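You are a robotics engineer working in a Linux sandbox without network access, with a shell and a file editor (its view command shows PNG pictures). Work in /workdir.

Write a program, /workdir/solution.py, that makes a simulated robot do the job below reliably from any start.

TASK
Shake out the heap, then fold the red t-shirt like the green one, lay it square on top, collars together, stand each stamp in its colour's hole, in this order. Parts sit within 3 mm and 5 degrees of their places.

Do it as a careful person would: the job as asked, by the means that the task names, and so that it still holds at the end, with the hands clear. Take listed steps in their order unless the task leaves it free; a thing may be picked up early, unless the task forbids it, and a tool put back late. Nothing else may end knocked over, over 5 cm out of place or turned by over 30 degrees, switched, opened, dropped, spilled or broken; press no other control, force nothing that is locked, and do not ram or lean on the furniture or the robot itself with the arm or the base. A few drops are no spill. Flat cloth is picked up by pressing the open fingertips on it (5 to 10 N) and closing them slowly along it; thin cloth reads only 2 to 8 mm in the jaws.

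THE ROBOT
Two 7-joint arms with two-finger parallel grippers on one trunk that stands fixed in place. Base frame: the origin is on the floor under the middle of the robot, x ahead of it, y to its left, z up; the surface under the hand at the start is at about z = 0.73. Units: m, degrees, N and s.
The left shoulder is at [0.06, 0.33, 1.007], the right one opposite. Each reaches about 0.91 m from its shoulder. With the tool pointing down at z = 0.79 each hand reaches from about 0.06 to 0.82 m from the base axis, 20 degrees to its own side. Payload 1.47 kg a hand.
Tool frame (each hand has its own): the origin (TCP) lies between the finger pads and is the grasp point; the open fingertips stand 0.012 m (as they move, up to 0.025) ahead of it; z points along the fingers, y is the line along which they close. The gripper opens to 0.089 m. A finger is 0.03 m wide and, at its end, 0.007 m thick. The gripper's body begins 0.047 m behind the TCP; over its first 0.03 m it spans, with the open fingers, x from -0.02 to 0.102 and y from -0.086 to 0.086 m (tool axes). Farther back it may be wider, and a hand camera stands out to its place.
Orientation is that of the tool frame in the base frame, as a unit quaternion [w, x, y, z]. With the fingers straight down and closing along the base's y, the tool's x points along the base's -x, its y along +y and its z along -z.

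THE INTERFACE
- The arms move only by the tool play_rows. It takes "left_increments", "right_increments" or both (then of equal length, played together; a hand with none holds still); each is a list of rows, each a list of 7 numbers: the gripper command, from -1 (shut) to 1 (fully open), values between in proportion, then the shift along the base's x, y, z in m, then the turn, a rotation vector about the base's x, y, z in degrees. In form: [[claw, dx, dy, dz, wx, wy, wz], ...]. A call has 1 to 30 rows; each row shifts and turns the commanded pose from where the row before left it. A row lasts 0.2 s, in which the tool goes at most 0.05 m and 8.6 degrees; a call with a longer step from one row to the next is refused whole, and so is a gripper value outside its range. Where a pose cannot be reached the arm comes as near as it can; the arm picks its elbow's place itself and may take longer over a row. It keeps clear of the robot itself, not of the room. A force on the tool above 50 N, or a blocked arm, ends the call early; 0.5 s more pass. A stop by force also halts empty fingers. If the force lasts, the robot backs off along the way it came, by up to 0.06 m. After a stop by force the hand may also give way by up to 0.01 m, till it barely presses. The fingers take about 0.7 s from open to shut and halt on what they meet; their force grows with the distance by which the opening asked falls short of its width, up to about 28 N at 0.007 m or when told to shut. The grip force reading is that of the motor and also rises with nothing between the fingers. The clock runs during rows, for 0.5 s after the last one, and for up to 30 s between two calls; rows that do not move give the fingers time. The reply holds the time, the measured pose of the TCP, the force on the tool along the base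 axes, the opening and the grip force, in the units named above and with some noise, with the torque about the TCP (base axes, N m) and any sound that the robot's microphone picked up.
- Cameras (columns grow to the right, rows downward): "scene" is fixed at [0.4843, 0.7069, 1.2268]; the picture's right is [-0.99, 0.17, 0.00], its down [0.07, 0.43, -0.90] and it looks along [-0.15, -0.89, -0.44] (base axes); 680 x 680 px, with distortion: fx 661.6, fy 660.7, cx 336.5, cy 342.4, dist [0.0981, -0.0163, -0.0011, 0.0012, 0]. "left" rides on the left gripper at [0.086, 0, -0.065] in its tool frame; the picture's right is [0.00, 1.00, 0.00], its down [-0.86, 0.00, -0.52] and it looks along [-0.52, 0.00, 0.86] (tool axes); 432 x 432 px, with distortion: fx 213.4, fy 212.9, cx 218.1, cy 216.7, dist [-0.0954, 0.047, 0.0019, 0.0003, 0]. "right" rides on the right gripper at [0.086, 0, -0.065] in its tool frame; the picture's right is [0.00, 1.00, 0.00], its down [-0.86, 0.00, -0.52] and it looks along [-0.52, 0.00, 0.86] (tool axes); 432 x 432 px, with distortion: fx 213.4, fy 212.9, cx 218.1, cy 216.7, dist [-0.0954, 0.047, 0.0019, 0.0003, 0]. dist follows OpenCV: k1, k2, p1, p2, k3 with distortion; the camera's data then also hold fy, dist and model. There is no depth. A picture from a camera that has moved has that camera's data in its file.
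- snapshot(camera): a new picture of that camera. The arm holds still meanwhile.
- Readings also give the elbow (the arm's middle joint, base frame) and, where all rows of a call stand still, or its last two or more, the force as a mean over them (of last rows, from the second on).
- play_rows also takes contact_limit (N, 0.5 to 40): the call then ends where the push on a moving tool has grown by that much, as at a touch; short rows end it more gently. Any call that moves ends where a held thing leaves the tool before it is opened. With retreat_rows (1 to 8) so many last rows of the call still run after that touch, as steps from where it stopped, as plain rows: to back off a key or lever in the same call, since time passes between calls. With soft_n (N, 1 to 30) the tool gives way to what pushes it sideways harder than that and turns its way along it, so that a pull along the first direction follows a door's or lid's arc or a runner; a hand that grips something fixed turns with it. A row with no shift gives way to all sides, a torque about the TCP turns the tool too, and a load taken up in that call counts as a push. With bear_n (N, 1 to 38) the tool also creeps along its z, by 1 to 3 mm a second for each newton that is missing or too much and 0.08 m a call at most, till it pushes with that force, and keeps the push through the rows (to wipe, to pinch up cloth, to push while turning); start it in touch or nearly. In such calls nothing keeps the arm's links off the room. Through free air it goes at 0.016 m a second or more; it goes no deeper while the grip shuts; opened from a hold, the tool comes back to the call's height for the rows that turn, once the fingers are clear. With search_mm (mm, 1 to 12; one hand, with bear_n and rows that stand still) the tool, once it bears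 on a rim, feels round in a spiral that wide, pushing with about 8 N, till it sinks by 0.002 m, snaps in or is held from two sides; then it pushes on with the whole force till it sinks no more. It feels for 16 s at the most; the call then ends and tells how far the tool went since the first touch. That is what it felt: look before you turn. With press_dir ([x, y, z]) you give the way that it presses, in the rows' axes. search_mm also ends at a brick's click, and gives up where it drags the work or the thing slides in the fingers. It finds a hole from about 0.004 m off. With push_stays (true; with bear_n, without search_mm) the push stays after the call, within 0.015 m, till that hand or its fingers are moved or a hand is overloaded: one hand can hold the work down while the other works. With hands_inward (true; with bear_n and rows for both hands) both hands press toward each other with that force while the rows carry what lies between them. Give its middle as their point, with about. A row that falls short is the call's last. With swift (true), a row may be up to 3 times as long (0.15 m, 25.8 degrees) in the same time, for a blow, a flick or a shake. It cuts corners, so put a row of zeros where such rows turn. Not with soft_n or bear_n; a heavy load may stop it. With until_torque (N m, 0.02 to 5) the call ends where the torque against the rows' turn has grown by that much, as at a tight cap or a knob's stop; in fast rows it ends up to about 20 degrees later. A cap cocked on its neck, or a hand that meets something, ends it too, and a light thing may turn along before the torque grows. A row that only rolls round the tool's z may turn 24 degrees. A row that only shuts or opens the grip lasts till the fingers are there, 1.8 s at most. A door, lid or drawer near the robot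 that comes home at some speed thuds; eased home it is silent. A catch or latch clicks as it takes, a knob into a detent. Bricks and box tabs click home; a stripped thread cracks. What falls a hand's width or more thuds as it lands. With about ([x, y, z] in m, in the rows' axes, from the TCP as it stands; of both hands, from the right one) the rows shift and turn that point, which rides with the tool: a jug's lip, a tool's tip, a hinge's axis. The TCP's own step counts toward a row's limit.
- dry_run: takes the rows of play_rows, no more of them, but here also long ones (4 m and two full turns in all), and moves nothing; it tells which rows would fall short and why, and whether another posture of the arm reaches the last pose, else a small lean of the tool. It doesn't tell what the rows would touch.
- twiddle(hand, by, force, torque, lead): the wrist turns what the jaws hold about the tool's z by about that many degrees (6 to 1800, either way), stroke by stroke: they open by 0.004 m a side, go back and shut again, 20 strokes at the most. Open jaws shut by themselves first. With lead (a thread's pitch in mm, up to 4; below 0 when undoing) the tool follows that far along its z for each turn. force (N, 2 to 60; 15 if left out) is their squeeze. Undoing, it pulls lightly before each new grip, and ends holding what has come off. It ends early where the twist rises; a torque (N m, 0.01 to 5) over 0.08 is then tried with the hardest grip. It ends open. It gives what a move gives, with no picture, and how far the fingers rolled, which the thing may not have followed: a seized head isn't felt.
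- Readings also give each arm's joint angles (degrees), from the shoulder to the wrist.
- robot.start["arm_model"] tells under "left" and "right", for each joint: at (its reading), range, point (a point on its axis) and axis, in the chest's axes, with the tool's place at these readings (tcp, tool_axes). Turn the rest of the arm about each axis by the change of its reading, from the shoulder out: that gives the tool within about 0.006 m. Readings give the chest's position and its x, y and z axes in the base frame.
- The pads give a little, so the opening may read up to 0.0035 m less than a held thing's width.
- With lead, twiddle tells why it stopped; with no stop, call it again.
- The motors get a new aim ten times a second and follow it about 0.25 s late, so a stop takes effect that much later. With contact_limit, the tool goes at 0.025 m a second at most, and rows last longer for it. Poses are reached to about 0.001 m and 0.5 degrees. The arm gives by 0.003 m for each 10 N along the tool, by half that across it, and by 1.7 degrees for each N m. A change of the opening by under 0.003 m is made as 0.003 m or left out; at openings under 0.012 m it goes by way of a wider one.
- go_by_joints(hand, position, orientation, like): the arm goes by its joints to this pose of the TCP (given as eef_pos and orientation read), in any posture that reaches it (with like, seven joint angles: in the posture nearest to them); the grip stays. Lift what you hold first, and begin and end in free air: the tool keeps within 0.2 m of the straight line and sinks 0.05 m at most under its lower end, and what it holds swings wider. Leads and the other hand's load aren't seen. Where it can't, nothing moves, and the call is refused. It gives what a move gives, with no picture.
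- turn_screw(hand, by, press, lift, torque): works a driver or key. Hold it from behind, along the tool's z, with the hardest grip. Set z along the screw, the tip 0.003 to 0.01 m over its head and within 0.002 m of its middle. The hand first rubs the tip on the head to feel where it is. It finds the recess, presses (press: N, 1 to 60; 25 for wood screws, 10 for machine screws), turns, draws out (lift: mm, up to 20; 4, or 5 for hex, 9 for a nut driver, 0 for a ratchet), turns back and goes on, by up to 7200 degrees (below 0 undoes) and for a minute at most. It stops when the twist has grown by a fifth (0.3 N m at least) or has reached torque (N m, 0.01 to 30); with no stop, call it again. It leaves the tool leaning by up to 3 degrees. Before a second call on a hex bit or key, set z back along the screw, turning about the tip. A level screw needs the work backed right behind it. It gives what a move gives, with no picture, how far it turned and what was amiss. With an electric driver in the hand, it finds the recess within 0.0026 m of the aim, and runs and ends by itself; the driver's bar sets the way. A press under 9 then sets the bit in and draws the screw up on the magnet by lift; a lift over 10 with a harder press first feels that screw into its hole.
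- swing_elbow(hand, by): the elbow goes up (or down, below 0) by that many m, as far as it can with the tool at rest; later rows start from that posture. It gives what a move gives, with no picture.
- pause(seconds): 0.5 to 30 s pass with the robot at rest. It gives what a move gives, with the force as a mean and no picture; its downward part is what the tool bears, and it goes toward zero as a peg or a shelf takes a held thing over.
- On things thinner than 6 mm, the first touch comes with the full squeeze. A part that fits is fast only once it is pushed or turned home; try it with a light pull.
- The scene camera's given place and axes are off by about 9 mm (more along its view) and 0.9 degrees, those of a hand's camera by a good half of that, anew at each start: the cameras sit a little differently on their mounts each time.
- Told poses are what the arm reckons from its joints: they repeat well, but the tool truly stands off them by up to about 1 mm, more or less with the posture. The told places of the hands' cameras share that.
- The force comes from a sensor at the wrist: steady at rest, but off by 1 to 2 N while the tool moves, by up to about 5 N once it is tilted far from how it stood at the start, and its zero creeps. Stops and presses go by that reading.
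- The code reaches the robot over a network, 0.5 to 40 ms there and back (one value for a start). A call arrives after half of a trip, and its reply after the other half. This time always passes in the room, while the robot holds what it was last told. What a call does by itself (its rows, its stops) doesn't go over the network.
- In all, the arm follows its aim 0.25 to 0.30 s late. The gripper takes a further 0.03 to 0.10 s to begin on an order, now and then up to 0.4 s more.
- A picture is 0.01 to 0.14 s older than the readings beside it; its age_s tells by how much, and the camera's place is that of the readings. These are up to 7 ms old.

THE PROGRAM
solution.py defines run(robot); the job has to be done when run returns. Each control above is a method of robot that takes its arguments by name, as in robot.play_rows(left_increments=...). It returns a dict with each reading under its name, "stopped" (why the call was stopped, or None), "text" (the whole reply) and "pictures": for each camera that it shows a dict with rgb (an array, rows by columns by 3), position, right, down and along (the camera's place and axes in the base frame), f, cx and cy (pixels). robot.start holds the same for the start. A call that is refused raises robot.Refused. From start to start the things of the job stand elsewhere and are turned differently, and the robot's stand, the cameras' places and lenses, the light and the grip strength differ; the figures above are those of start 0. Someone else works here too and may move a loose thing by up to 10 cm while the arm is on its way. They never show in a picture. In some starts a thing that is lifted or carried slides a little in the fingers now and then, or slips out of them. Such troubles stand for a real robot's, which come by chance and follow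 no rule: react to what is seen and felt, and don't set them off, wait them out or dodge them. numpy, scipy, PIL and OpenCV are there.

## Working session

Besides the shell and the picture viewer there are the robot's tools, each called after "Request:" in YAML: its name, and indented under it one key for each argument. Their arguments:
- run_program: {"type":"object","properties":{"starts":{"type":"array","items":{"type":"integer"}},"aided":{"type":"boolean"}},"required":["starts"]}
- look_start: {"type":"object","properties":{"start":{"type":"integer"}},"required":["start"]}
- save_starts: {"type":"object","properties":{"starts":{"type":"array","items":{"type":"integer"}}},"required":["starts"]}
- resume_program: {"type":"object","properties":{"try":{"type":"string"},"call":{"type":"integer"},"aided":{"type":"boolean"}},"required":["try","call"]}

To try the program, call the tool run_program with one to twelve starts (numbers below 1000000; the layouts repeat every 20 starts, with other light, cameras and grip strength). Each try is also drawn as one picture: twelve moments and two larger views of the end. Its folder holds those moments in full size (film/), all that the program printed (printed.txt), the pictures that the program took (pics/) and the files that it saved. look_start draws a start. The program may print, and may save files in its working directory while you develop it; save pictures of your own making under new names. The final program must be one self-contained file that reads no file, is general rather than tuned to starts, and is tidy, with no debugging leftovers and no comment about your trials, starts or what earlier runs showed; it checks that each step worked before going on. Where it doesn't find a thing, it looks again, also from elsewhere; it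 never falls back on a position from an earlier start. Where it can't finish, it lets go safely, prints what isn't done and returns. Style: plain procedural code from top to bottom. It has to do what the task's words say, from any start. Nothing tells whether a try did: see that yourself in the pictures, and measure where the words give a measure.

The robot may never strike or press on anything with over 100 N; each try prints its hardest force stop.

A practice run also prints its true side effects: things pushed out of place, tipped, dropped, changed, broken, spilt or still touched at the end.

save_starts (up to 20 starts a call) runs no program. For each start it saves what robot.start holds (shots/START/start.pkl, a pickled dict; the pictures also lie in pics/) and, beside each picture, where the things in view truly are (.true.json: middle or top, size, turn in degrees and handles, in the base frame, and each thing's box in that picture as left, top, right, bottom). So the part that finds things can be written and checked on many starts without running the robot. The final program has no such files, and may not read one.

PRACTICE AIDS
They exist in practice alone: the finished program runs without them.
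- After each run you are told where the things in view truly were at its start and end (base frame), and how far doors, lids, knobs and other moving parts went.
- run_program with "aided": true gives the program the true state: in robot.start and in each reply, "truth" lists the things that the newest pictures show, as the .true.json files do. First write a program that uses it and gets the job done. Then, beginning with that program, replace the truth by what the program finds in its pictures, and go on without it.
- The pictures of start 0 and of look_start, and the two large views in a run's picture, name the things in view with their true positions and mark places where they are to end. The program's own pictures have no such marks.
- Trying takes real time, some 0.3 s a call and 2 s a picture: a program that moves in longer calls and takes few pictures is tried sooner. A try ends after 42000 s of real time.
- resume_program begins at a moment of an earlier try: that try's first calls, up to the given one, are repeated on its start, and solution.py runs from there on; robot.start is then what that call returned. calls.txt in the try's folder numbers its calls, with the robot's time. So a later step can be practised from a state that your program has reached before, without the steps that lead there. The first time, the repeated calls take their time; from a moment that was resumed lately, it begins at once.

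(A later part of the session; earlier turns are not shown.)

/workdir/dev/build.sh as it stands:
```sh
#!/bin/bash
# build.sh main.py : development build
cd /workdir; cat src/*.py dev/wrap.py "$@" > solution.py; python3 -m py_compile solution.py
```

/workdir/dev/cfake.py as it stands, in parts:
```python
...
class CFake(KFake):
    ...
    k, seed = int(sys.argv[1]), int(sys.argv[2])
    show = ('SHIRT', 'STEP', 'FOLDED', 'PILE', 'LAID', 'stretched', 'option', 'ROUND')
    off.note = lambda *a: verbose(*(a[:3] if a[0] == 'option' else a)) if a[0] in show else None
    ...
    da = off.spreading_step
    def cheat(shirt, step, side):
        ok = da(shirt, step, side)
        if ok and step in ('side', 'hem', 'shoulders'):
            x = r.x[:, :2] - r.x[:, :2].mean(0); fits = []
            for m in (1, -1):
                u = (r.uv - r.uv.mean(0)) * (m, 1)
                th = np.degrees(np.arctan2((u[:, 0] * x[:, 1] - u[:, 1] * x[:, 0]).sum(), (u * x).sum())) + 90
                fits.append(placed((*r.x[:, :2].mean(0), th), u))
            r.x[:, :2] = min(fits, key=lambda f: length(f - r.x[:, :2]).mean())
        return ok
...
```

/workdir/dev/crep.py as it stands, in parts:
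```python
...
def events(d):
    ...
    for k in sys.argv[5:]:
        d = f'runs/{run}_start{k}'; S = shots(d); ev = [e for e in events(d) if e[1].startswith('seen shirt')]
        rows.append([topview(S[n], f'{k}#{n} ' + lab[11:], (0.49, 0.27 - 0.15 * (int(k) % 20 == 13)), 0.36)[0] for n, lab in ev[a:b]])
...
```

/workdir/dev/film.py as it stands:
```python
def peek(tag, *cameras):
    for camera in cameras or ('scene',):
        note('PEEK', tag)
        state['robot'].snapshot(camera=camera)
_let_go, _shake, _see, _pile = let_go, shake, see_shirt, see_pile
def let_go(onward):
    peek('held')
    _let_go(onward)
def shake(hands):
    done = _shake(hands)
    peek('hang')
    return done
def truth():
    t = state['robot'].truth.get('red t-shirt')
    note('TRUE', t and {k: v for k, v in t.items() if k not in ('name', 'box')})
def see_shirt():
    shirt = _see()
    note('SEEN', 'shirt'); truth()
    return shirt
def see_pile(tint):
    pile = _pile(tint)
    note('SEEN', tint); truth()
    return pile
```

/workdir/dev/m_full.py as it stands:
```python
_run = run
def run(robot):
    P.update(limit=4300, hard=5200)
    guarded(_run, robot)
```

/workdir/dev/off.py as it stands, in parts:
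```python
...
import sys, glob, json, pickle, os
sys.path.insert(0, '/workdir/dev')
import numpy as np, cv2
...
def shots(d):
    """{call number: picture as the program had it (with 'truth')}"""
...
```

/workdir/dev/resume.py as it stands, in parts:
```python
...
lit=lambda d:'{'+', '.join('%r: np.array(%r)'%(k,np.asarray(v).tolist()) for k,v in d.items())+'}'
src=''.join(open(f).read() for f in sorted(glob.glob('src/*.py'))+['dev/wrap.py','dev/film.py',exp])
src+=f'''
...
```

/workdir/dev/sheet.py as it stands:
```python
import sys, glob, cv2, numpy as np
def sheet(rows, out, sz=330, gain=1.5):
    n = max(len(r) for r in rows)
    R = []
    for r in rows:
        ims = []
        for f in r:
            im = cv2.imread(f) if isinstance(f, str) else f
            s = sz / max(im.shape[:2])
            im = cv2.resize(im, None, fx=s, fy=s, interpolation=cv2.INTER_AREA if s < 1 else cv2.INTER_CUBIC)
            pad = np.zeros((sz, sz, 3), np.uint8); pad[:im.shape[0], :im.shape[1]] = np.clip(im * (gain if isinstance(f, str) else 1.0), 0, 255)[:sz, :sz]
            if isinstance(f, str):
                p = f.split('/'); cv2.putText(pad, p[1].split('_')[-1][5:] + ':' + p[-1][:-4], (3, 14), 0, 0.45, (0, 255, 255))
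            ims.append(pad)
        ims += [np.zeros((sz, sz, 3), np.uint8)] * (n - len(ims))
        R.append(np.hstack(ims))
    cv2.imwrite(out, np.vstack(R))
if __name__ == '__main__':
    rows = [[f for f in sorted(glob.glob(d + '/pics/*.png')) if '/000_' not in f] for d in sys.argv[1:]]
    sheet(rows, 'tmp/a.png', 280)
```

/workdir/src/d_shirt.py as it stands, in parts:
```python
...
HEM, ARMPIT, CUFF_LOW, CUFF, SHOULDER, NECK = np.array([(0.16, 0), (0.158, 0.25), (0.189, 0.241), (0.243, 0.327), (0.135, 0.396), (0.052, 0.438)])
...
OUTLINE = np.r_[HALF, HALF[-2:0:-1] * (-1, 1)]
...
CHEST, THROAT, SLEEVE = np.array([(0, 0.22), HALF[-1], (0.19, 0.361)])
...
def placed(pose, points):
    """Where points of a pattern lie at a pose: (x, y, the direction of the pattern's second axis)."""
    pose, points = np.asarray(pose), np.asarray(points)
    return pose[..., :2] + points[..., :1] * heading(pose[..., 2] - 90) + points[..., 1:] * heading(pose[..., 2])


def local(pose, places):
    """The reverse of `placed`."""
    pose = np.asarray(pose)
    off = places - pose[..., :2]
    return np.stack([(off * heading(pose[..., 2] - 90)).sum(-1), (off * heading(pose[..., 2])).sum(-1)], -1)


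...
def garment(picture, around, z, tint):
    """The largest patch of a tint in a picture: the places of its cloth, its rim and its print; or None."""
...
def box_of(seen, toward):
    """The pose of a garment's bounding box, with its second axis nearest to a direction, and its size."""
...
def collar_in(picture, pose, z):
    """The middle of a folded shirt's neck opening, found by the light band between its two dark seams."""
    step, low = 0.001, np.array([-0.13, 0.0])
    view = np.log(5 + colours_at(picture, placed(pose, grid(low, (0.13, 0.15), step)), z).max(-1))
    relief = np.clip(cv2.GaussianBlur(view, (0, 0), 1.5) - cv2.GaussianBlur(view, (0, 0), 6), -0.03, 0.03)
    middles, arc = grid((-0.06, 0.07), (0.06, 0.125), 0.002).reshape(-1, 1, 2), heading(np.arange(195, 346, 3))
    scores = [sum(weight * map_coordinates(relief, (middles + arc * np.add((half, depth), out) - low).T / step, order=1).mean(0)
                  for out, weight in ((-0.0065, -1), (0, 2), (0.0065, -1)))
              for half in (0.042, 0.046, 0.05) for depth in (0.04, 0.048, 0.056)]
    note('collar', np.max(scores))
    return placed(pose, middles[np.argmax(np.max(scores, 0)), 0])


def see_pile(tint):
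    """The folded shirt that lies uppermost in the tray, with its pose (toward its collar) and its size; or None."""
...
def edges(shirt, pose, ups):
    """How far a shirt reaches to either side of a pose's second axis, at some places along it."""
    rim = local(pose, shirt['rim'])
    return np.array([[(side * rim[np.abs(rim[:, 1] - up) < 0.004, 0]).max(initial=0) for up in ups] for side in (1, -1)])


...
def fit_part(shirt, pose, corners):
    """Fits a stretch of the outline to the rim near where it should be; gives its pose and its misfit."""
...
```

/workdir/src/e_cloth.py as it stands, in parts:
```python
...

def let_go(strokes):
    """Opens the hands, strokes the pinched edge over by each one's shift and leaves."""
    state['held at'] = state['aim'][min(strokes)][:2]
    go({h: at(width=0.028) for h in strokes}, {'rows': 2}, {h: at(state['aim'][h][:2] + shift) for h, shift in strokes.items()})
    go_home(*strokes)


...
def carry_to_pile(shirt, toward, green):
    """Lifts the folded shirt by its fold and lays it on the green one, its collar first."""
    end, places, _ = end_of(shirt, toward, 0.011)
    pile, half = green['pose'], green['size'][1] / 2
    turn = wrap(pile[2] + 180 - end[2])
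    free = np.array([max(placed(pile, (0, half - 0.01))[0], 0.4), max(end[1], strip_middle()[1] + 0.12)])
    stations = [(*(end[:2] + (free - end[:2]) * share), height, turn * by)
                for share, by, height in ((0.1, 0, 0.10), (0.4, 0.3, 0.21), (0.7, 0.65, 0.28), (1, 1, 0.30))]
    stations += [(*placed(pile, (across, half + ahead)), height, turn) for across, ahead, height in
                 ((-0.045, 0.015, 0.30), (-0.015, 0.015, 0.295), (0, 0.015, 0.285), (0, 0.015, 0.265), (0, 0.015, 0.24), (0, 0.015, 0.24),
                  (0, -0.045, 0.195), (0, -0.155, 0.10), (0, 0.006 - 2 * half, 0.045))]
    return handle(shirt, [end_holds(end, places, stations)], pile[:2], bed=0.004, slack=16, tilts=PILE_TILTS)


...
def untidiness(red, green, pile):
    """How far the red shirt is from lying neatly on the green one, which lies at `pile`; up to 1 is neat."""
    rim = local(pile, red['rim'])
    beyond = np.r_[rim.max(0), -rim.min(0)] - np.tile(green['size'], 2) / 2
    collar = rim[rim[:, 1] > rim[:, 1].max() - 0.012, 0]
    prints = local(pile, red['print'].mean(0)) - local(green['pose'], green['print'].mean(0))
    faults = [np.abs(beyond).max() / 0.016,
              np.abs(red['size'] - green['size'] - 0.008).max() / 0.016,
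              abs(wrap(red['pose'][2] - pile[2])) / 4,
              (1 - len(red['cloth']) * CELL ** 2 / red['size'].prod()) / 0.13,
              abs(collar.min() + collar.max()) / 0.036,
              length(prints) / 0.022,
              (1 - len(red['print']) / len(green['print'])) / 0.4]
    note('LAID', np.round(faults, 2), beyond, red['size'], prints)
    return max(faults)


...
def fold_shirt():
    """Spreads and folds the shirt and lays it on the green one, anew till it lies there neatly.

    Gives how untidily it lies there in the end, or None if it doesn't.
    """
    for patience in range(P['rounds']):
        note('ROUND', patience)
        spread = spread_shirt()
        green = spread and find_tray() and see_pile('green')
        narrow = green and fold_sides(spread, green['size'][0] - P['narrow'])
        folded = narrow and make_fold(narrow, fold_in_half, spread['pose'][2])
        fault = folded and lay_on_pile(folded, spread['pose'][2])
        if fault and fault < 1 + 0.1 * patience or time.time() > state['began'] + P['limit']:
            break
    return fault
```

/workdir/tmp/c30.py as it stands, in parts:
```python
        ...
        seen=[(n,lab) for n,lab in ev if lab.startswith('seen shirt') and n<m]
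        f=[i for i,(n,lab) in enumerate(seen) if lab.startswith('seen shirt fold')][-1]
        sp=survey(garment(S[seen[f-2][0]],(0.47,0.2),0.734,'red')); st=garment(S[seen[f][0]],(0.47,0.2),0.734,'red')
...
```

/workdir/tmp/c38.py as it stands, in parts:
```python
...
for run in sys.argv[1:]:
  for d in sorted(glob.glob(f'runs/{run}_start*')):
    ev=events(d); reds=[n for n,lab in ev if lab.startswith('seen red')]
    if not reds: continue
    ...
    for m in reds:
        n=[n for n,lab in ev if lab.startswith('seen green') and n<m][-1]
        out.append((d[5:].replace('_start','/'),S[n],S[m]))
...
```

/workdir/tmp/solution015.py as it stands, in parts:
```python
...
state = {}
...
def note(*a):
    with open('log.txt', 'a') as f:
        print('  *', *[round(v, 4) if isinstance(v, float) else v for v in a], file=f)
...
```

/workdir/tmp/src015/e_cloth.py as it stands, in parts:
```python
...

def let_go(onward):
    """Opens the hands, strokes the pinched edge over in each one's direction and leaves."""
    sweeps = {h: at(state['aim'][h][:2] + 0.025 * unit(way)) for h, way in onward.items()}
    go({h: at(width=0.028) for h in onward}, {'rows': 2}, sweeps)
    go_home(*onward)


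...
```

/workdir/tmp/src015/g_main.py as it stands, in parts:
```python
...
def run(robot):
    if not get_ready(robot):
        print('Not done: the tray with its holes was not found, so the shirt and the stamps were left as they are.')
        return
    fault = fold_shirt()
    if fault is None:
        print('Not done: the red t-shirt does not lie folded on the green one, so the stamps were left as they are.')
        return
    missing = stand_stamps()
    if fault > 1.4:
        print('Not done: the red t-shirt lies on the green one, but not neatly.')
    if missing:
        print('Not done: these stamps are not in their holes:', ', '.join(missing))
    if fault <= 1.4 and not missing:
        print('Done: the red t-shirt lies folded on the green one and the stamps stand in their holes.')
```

View /workdir/tmp/a.png

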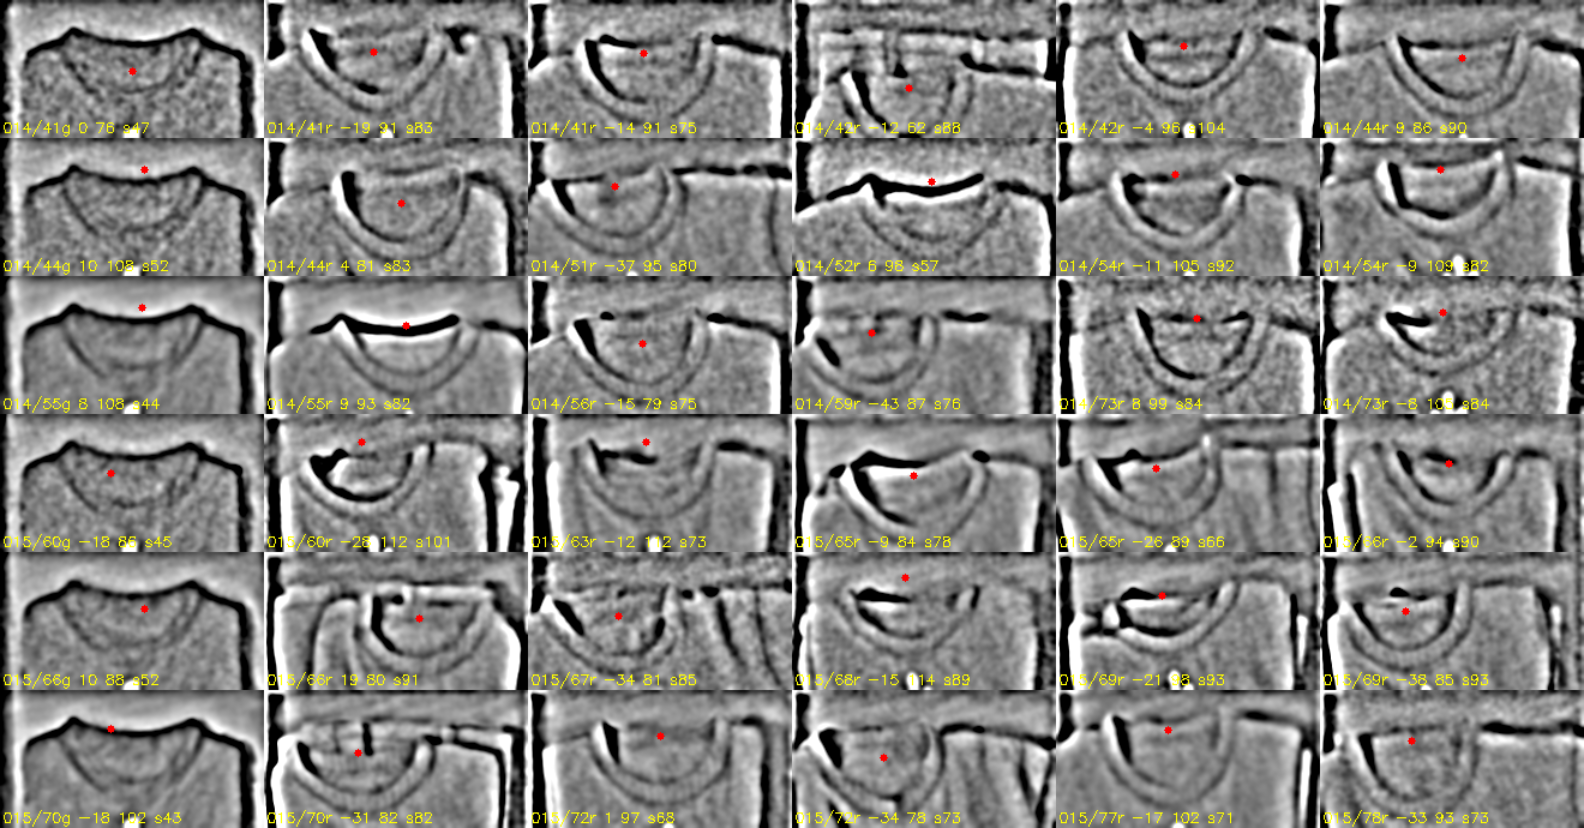

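```bash
cd /workdir && cat > tmp/c40.py <<'E'
"""Collar offset in strip, packet and pile: c40.py RUN..."""
import sys; sys.path.insert(0,'/workdir/dev')
import off
from crep import *
T=[]
for run in sys.argv[1:]:
 for d in sorted(glob.glob(f'runs/{run}_start*')):
    ev=events(d); reds=[n for n,lab in ev if lab.startswith('seen red')]
    if not reds: continue
    S=shots(d)
    for m in reds:
        seen=[(n,lab) for n,lab in ev if lab.startswith('seen shirt') and n<m]
        f=[i for i,(n,lab) in enumerate(seen) if lab.startswith('seen shirt fold')][-1]
        st=garment(S[seen[f][0]],(0.47,0.2),0.734,'red'); pk=garment(S[seen[-1][0]],(0.47,0.2),0.745,'red')
        b,sz=box_of(st,247); e=edges(st,b,np.array([-0.19,0,0.15])); top=np.r_[placed(b,(0,sz[1]/2-NECK[1])),b[2]]
        th=local(b,placed(fit_part(st,top,OUTLINE[6:11])[0],THROAT))[0]-(e[0,2]-e[1,2])/2
        b2,sz2=box_of(pk,67); c=local(b2,collar_in(S[seen[-1][0]],b2,0.745))[0]; pr=local(b2,pk['print'].mean(0))[0]; e2=edges(pk,b2,[-0.09,0.06])
        n=[n for n,lab in ev if lab.startswith('seen green') and n<m][-1]
        state['rings']=S[n]['rings']; off.look=lambda *a:S[n]; green=see_pile('green'); off.look=lambda *a:S[m]; red=see_pile('red')
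        cr=local(red['pose'],collar_in(S[m],red['pose'],0.772))[0]; e3=edges(red,green['pose'],[-0.09,0.06])
        row=1000*np.r_[-th,c,pr,cr,local(red['pose'],red['print'].mean(0))[0],local(green['pose'],red['pose'][:2]),e.sum(0),e2.sum(0),e3[0],e3[1]]; T.append(row)
        print('%-12s collar: strip %3.0f packet %3.0f (print %3.0f) pile %3.0f (print %3.0f) | pile off %3.0f %3.0f | strip w %3.0f %3.0f %3.0f packet w %3.0f %3.0f | pile -y %3.0f %3.0f +y %3.0f %3.0f'%(d[5:],*row),'turn %.1f'%(red['pose'][2]-green['pose'][2]))
print(np.median(T,0).round()); print(np.std(T,0).round())
E
python3 tmp/c40.py 014 015
```

```text
014_start41  collar: strip  -3 packet -22 (print   5) pile  -6 (print   8) | pile off  -8  -0 | strip w 175 185 187 packet w 191 176 | pile -y  95  96 +y  97 118 turn 3.1
014_start41  collar: strip  -6 packet -12 (print  -2) pile  -8 (print   1) | pile off  -4  -7 | strip w 175 191 196 packet w 192 190 | pile -y  97 102 +y  99 112 turn 1.0
014_start42  collar: strip   0 packet  -8 (print   1) pile -24 (print  -3) | pile off   6 -10 | strip w 169 184 183 packet w 177 173 | pile -y 101 122 +y  87  88 turn -4.8
014_start42  collar: strip  -5 packet -14 (print  -0) pile  -4 (print  -0) | pile off   3  -4 | strip w 164 184 194 packet w 185 174 | pile -y  97 106 +y  91 104 turn 1.6
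014_start44  collar: strip   4 packet  10 (print   7) pile  10 (print   9) | pile off  -0  -6 | strip w 192 190 190 packet w 192 196 | pile -y 103 110 +y  97 110 turn 0.9
014_start44  collar: strip   6 packet  -8 (print   6) pile  16 (print  13) | pile off  -9  -6 | strip w 170 175 178 packet w 182 183 | pile -y  88  94 +y  96 116 turn 2.1
014_start51  collar: strip  -2 packet  12 (print  -2) pile -34 (print -13) | pile off  -3  -3 | strip w 166 183 191 packet w 188 177 | pile -y  93 125 +y 101 135 turn 0.4
014_start52  collar: strip   7 packet  -2 (print   2) pile   8 (print   4) | pile off  -0 -14 | strip w 169 186 190 packet w 183 173 | pile -y  95 106 +y  95 108 turn 0.7
014_start54  collar: strip  -2 packet  -6 (print  11) pile   4 (print  15) | pile off -10 -10 | strip w 168 187 189 packet w 188 183 | pile -y  92  93 +y 100 119 turn 2.3
014_start54  collar: strip   6 packet   6 (print  18) pile  -2 (print  15) | pile off  -4   3 | strip w 175 189 185 packet w 195 179 | pile -y  95  97 +y 101 111 turn 1.9
014_start55  collar: strip  14 packet  34 (print  11) pile   8 (print   8) | pile off   3 -13 | strip w 163 182 183 packet w 186 175 | pile -y  95 110 +y  93 106 turn 1.4
014_start56  collar: strip  -1 packet  -2 (print   6) pile  -6 (print   8) | pile off  -5  -7 | strip w 167 185 193 packet w 195 186 | pile -y  99 100 +y  99 116 turn 2.8
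014_start59  collar: strip  -1 packet  -8 (print  -7) pile -28 (print  -7) | pile off -12  -8 | strip w 172 185 179 packet w 184 173 | pile -y  85  94 +y 101 120 turn 2.0
014_start73  collar: strip   1 packet   8 (print   4) pile   4 (print   4) | pile off   2  -5 | strip w 174 176 179 packet w 183 182 | pile -y  89 106 +y  91 100 turn -0.8
014_start73  collar: strip   6 packet -10 (print  -3) pile  -4 (print  -0) | pile off  -2  -3 | strip w 159 180 183 packet w 187 173 | pile -y  93 100 +y  89 108 turn 1.2
015_start60  collar: strip   4 packet -36 (print  -7) pile -32 (print -10) | pile off   1  -1 | strip w 163 164 159 packet w 160 163 | pile -y  81 100 +y  85  96 turn -1.1
015_start63  collar: strip  -4 packet  -4 (print  -3) pile -12 (print  -2) | pile off  -1  -0 | strip w 165 159 152 packet w 161 165 | pile -y  81  92 +y  81  92 turn -0.4
015_start65  collar: strip   4 packet  12 (print   2) pile  -4 (print   7) | pile off  -3 -10 | strip w 174 166 165 packet w 174 173 | pile -y  89  96 +y  91 102 turn 1.1
015_start65  collar: strip  -2 packet -14 (print   1) pile -34 (print  -8) | pile off   3  -2 | strip w 160 160 157 packet w 157 159 | pile -y  78 123 +y  82 109 turn -3.0
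015_start66  collar: strip   3 packet  -8 (print   5) pile   8 (print   5) | pile off  -6  -0 | strip w 164 160 155 packet w 159 163 | pile -y  81  87 +y  83 103 turn 2.4
015_start66  collar: strip  -6 packet   6 (print   4) pile  20 (print   4) | pile off   1  -1 | strip w 164 168 165 packet w 171 176 | pile -y  84 104 +y  84 104 turn 0.9
015_start67  collar: strip  -1 packet -24 (print  -5) pile -44 (print -11) | pile off   4  -4 | strip w 166 170 163 packet w 174 168 | pile -y  84 130 +y  90 118 turn -4.0
015_start68  collar: strip  -1 packet  14 (print   6) pile  -8 (print   1) | pile off  -5  -6 | strip w 168 163 156 packet w 165 162 | pile -y  86  95 +y  88 105 turn 1.0
015_start69  collar: strip   6 packet   0 (print   2) pile -20 (print  -4) | pile off  -1  -4 | strip w 159 168 157 packet w 165 158 | pile -y  81  96 +y  83 100 turn 0.3
015_start69  collar: strip  -4 packet -12 (print -12) pile -30 (print -11) | pile off  -2  -2 | strip w 161 158 154 packet w 153 160 | pile -y  81  88 +y  79 104 turn 3.8
015_start70  collar: strip -13 packet  -6 (print  -9) pile -26 (print -10) | pile off  -4  -3 | strip w 169 172 165 packet w 175 180 | pile -y  85  94 +y  91 106 turn 1.3
015_start72  collar: strip  16 packet -18 (print  14) pile   8 (print   8) | pile off  -2  -2 | strip w 156 156 156 packet w 154 159 | pile -y  77  84 +y  81  98 turn 2.8
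015_start72  collar: strip  -3 packet -26 (print -10) pile -38 (print -12) | pile off   0  -4 | strip w 182 164 164 packet w 163 183 | pile -y  80 115 +y  88 107 turn -2.8
015_start77  collar: strip   7 packet -26 (print  -4) pile  -4 (print   5) | pile off -10   2 | strip w 175 168 158 packet w 170 189 | pile -y  83 100 +y  91 126 turn 1.6
015_start78  collar: strip  -1 packet   0 (print  -4) pile -44 (print -12) | pile off   6  -5 | strip w 166 165 160 packet w 168 167 | pile -y  84 125 +y  84 109 turn -2.9
[ -1.  -7.   2.  -6.   1.  -2.  -4. 167. 173. 172. 176. 173.  87. 100.  91. 108.]
[ 6. 14.  7. 18.  8.  5.  4.  7. 11. 15. 13. 10.  7. 12.  7. 10.]
```

```bash
cd /workdir && python3 - <<'E'
def sub(path, old, new):
    s = open(path).read(); assert s.count(old) == 1, (path, old[:60], s.count(old)); open(path, 'w').write(s.replace(old, new))
D, E = 'src/d_shirt.py', 'src/e_cloth.py'
sub(D, "    note('collar', np.max(scores))\n", "")
sub(E, "    collar = rim[rim[:, 1] > rim[:, 1].max() - 0.012, 0]\n", "")
sub(E, "abs(collar.min() + collar.max()) / 0.036", "abs(local(pile, red['collar'])[0]) / 0.02")
sub(E, "green['size'] - 0.008).max() / 0.016", "green['size'] - 0.009).max() / 0.017")
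sub(E, "red['size'].prod()) / 0.13,", "red['size'].prod()) / 0.135,")
sub(E, '''((-0.045, 0.015, 0.30), (-0.015, 0.015, 0.295), (0, 0.015, 0.285), (0, 0.015, 0.265), (0, 0.015, 0.24), (0, 0.015, 0.24),
                  (0, -0.045, 0.195), (0, -0.155, 0.10), (0, 0.006 - 2 * half, 0.045))]''',
 '''((-0.04, 0.018, 0.30), (-0.01, 0.018, 0.295), (0.004, 0.018, 0.285), (0.004, 0.018, 0.265), (0.004, 0.018, 0.24), (0.004, 0.018, 0.24),
                  (0.004, -0.042, 0.195), (0.003, -0.152, 0.10), (0.002, 0.009 - 2 * half, 0.045))]''')
sub(E, "fault < 1 + 0.1 * patience", "fault < 1 + 0.05 * patience")
sub('src/g_main.py', "if fault > 1.4:", "if fault > 1.3:")
sub('src/g_main.py', "if fault <= 1.4 and", "if fault <= 1.3 and")
sub('dev/cfake.py', "def cheat(shirt, step, side):\n        ok = da(shirt, step, side)", "def cheat(shirt, step):\n        ok = da(shirt, step)")
sub('dev/cfake.py', "'option', 'ROUND')", "'option', 'ROUND', 'SIDES')")
sub('dev/film.py', "def let_go(onward):\n    peek('held')\n    _let_go(onward)", "def let_go(strokes):\n    peek('held')\n    _let_go(strokes)")
E
(P="dict(rounds=1)" timeout 550 python3 dev/cfake.py 0 1 0.28 0.30 340 > tmp/o1.txt 2>&1 & P="dict(rounds=1)" timeout 550 python3 dev/cfake.py 13 2 > tmp/o2.txt 2>&1; wait); cut -c1-200 tmp/o1.txt | tail -45; echo; cut -c1-200 tmp/o2.txt | tail -60
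```

```text
ROUND 0
SHIRT 0  area 0.1499 print 0 [  0.2773   0.3001 -19.862 ] misfit 0.0019900512 hems [1, -1] collar True
option 0.0271 0.1059
stretched 0.3499
STEP side True
SHIRT 1 side area 0.1504 print 1641 [   0.6222    0.4022 -117.9294] misfit 0.0022783587 hems [1, -1] collar True
SIDES 0.2455 -0.244 [0.1634 0.1614 0.161  0.1588]
option 0.0359 0.1197
stretched 0.3537
STEP side True
SHIRT 2 side area 0.1498 print 0 [   0.624     0.403  -118.1374] misfit 0.0025377192 hems [1, -1] collar True
SIDES 0.2456 -0.243 [0.1615 0.1604 0.1604 0.1584]
option 0.0196 0.0858
STEP fold True
FOLDED 1 [   0.6203    0.404  -117.257 ] 0.0012149017 [ 0.0004  0.0002  0.     -0.0001  0.0006  0.0022  0.0003]
option 0.04 0.1262
STEP fold True
FOLDED 2 (array([   0.5181,    0.2091, -118.6133]), array([0.167 , 0.4436])) [-0.0006 -0.0015  0.002   0.0003  0.0011  0.0003 -0.0006] 0
option 0.0176 0.0749
option -0.0567 -1.0082
   !! [ 0.048 -0.004  0.039  0.001] ['go_home', 'let_go', 'handle'] [0.4673 0.2481 0.87  ] [0.577  0.1863 0.87  ] [[  91.  -52.  -79.  144.  -64.   53. -154.]] [[40. 67.  3. 31. 12. 80. 76.]]
STEP half True
FOLDED 3 (array([   0.4753,    0.1276, -119.1245]), array([0.1687, 0.2078])) 1639
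PILE [ 0.3665 -0.268  -0.063 ] [0.1802 0.2202]
option 0.0107 0.0664
STEP pile True
LAID [ 0.63  1.59  1.91  1.22  0.67  0.12 -0.  ] [ 0.0059 -0.0101  0.0039 -0.0081] [0.1873 0.2022] [ 0.001  -0.0025]
cloth s 41 robot s 268 real 20 worst [ 0.0118 -0.0047  0.0388] 0.0006454811779551204

ROUND 0
SHIRT 0  area 0.0375 print 653 [   0.5854    0.0602 -122.1259] misfit 0.05723248 hems [] collar False
option 0.0388 0.0851
STEP rope True
SHIRT 1 rope area 0.049 print 949 [ 0.2859  0.1779 71.658 ] misfit 0.044870995 hems [] collar False
option 0.0357 0.0841
STEP rope True
SHIRT 2 rope area 0.0515 print 830 [   0.5783    0.5113 -104.2069] misfit 0.06159402 hems [] collar False
option 0.0273 0.1112
stretched 0.4544
STEP diagonal True
SHIRT 3 diagonal area 0.0942 print 1425 [   0.7877    0.2773 -158.2045] misfit 0.037445854 hems [] collar True
option 0.0297 0.1061
stretched 0.281
STEP shoulders True
SHIRT 4 shoulders area 0.1523 print 0 [  0.382    0.289  -22.8641] misfit 0.004927418 hems [1, -1] collar True
option 0.0348 0.1197
stretched 0.3564
   !! [-0.003  0.043  0.198  0.   ] ['go_home', 'let_go', 'handle'] [0.7781 0.3186 0.8347] [ 0.6519 -0.0143  0.8347] [[ 1. 68.  0. 33. -0. 79. 36.]] [[33. 48. -8. 68.  7. 64. 72.]]
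STEP side True
SHIRT 5 side area 0.1509 print 1475 [   0.5811    0.3974 -111.724 ] misfit 0.0019257877 hems [1, -1] collar True
SIDES 0.2455 -0.2454 [0.1638 0.1626 0.1621 0.1624]
option 0.0363 0.1195
stretched 0.3513
STEP side True
SHIRT 6 side area 0.1501 print 0 [   0.6268    0.3978 -118.5736] misfit 0.0016424758 hems [1, -1] collar True
SIDES 0.2444 -0.2434 [0.1649 0.1617 0.1602 0.1603]
option 0.0172 0.0859
STEP fold True
FOLDED 1 [   0.6234    0.4022 -116.7401] 0.0015983701 [-0.001  -0.0017 -0.0006 -0.0013 -0.0011 -0.0009 -0.0016]
option 0.045 0.1267
STEP fold True
FOLDED 2 (array([   0.5215,    0.2063, -118.2766]), array([0.1676, 0.4427])) [-0.003  -0.0021 -0.0021 -0.003   0.0005 -0.003  -0.0022] 0
option 0.0276 0.0851
option -0.0546 -0.9911
STEP half True
FOLDED 3 (array([   0.4793,    0.1302, -120.5301]), array([0.1694, 0.2075])) 1461
PILE [ 0.3674 -0.468   0.7164] [0.1827 0.2205]
option 0.0104 0.0443
STEP pile True
LAID [1.06 2.3  0.5  1.54 1.72 0.23 0.44] [-0.014  -0.017  -0.0164 -0.012 ] [0.1525 0.1934] [ 0.0037 -0.0036]
cloth s 82 robot s 449 real 32 worst [-0.0058  0.0045  0.0281] 0.002794506310202557
```

```bash
cd /workdir && sed -i 's/limit=4300, hard=5200/limit=4800, hard=6000/' dev/m_full.py && dev/build.sh dev/film.py dev/m_full.py && cp -r src tmp/src020
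```

```text
(no output)
```

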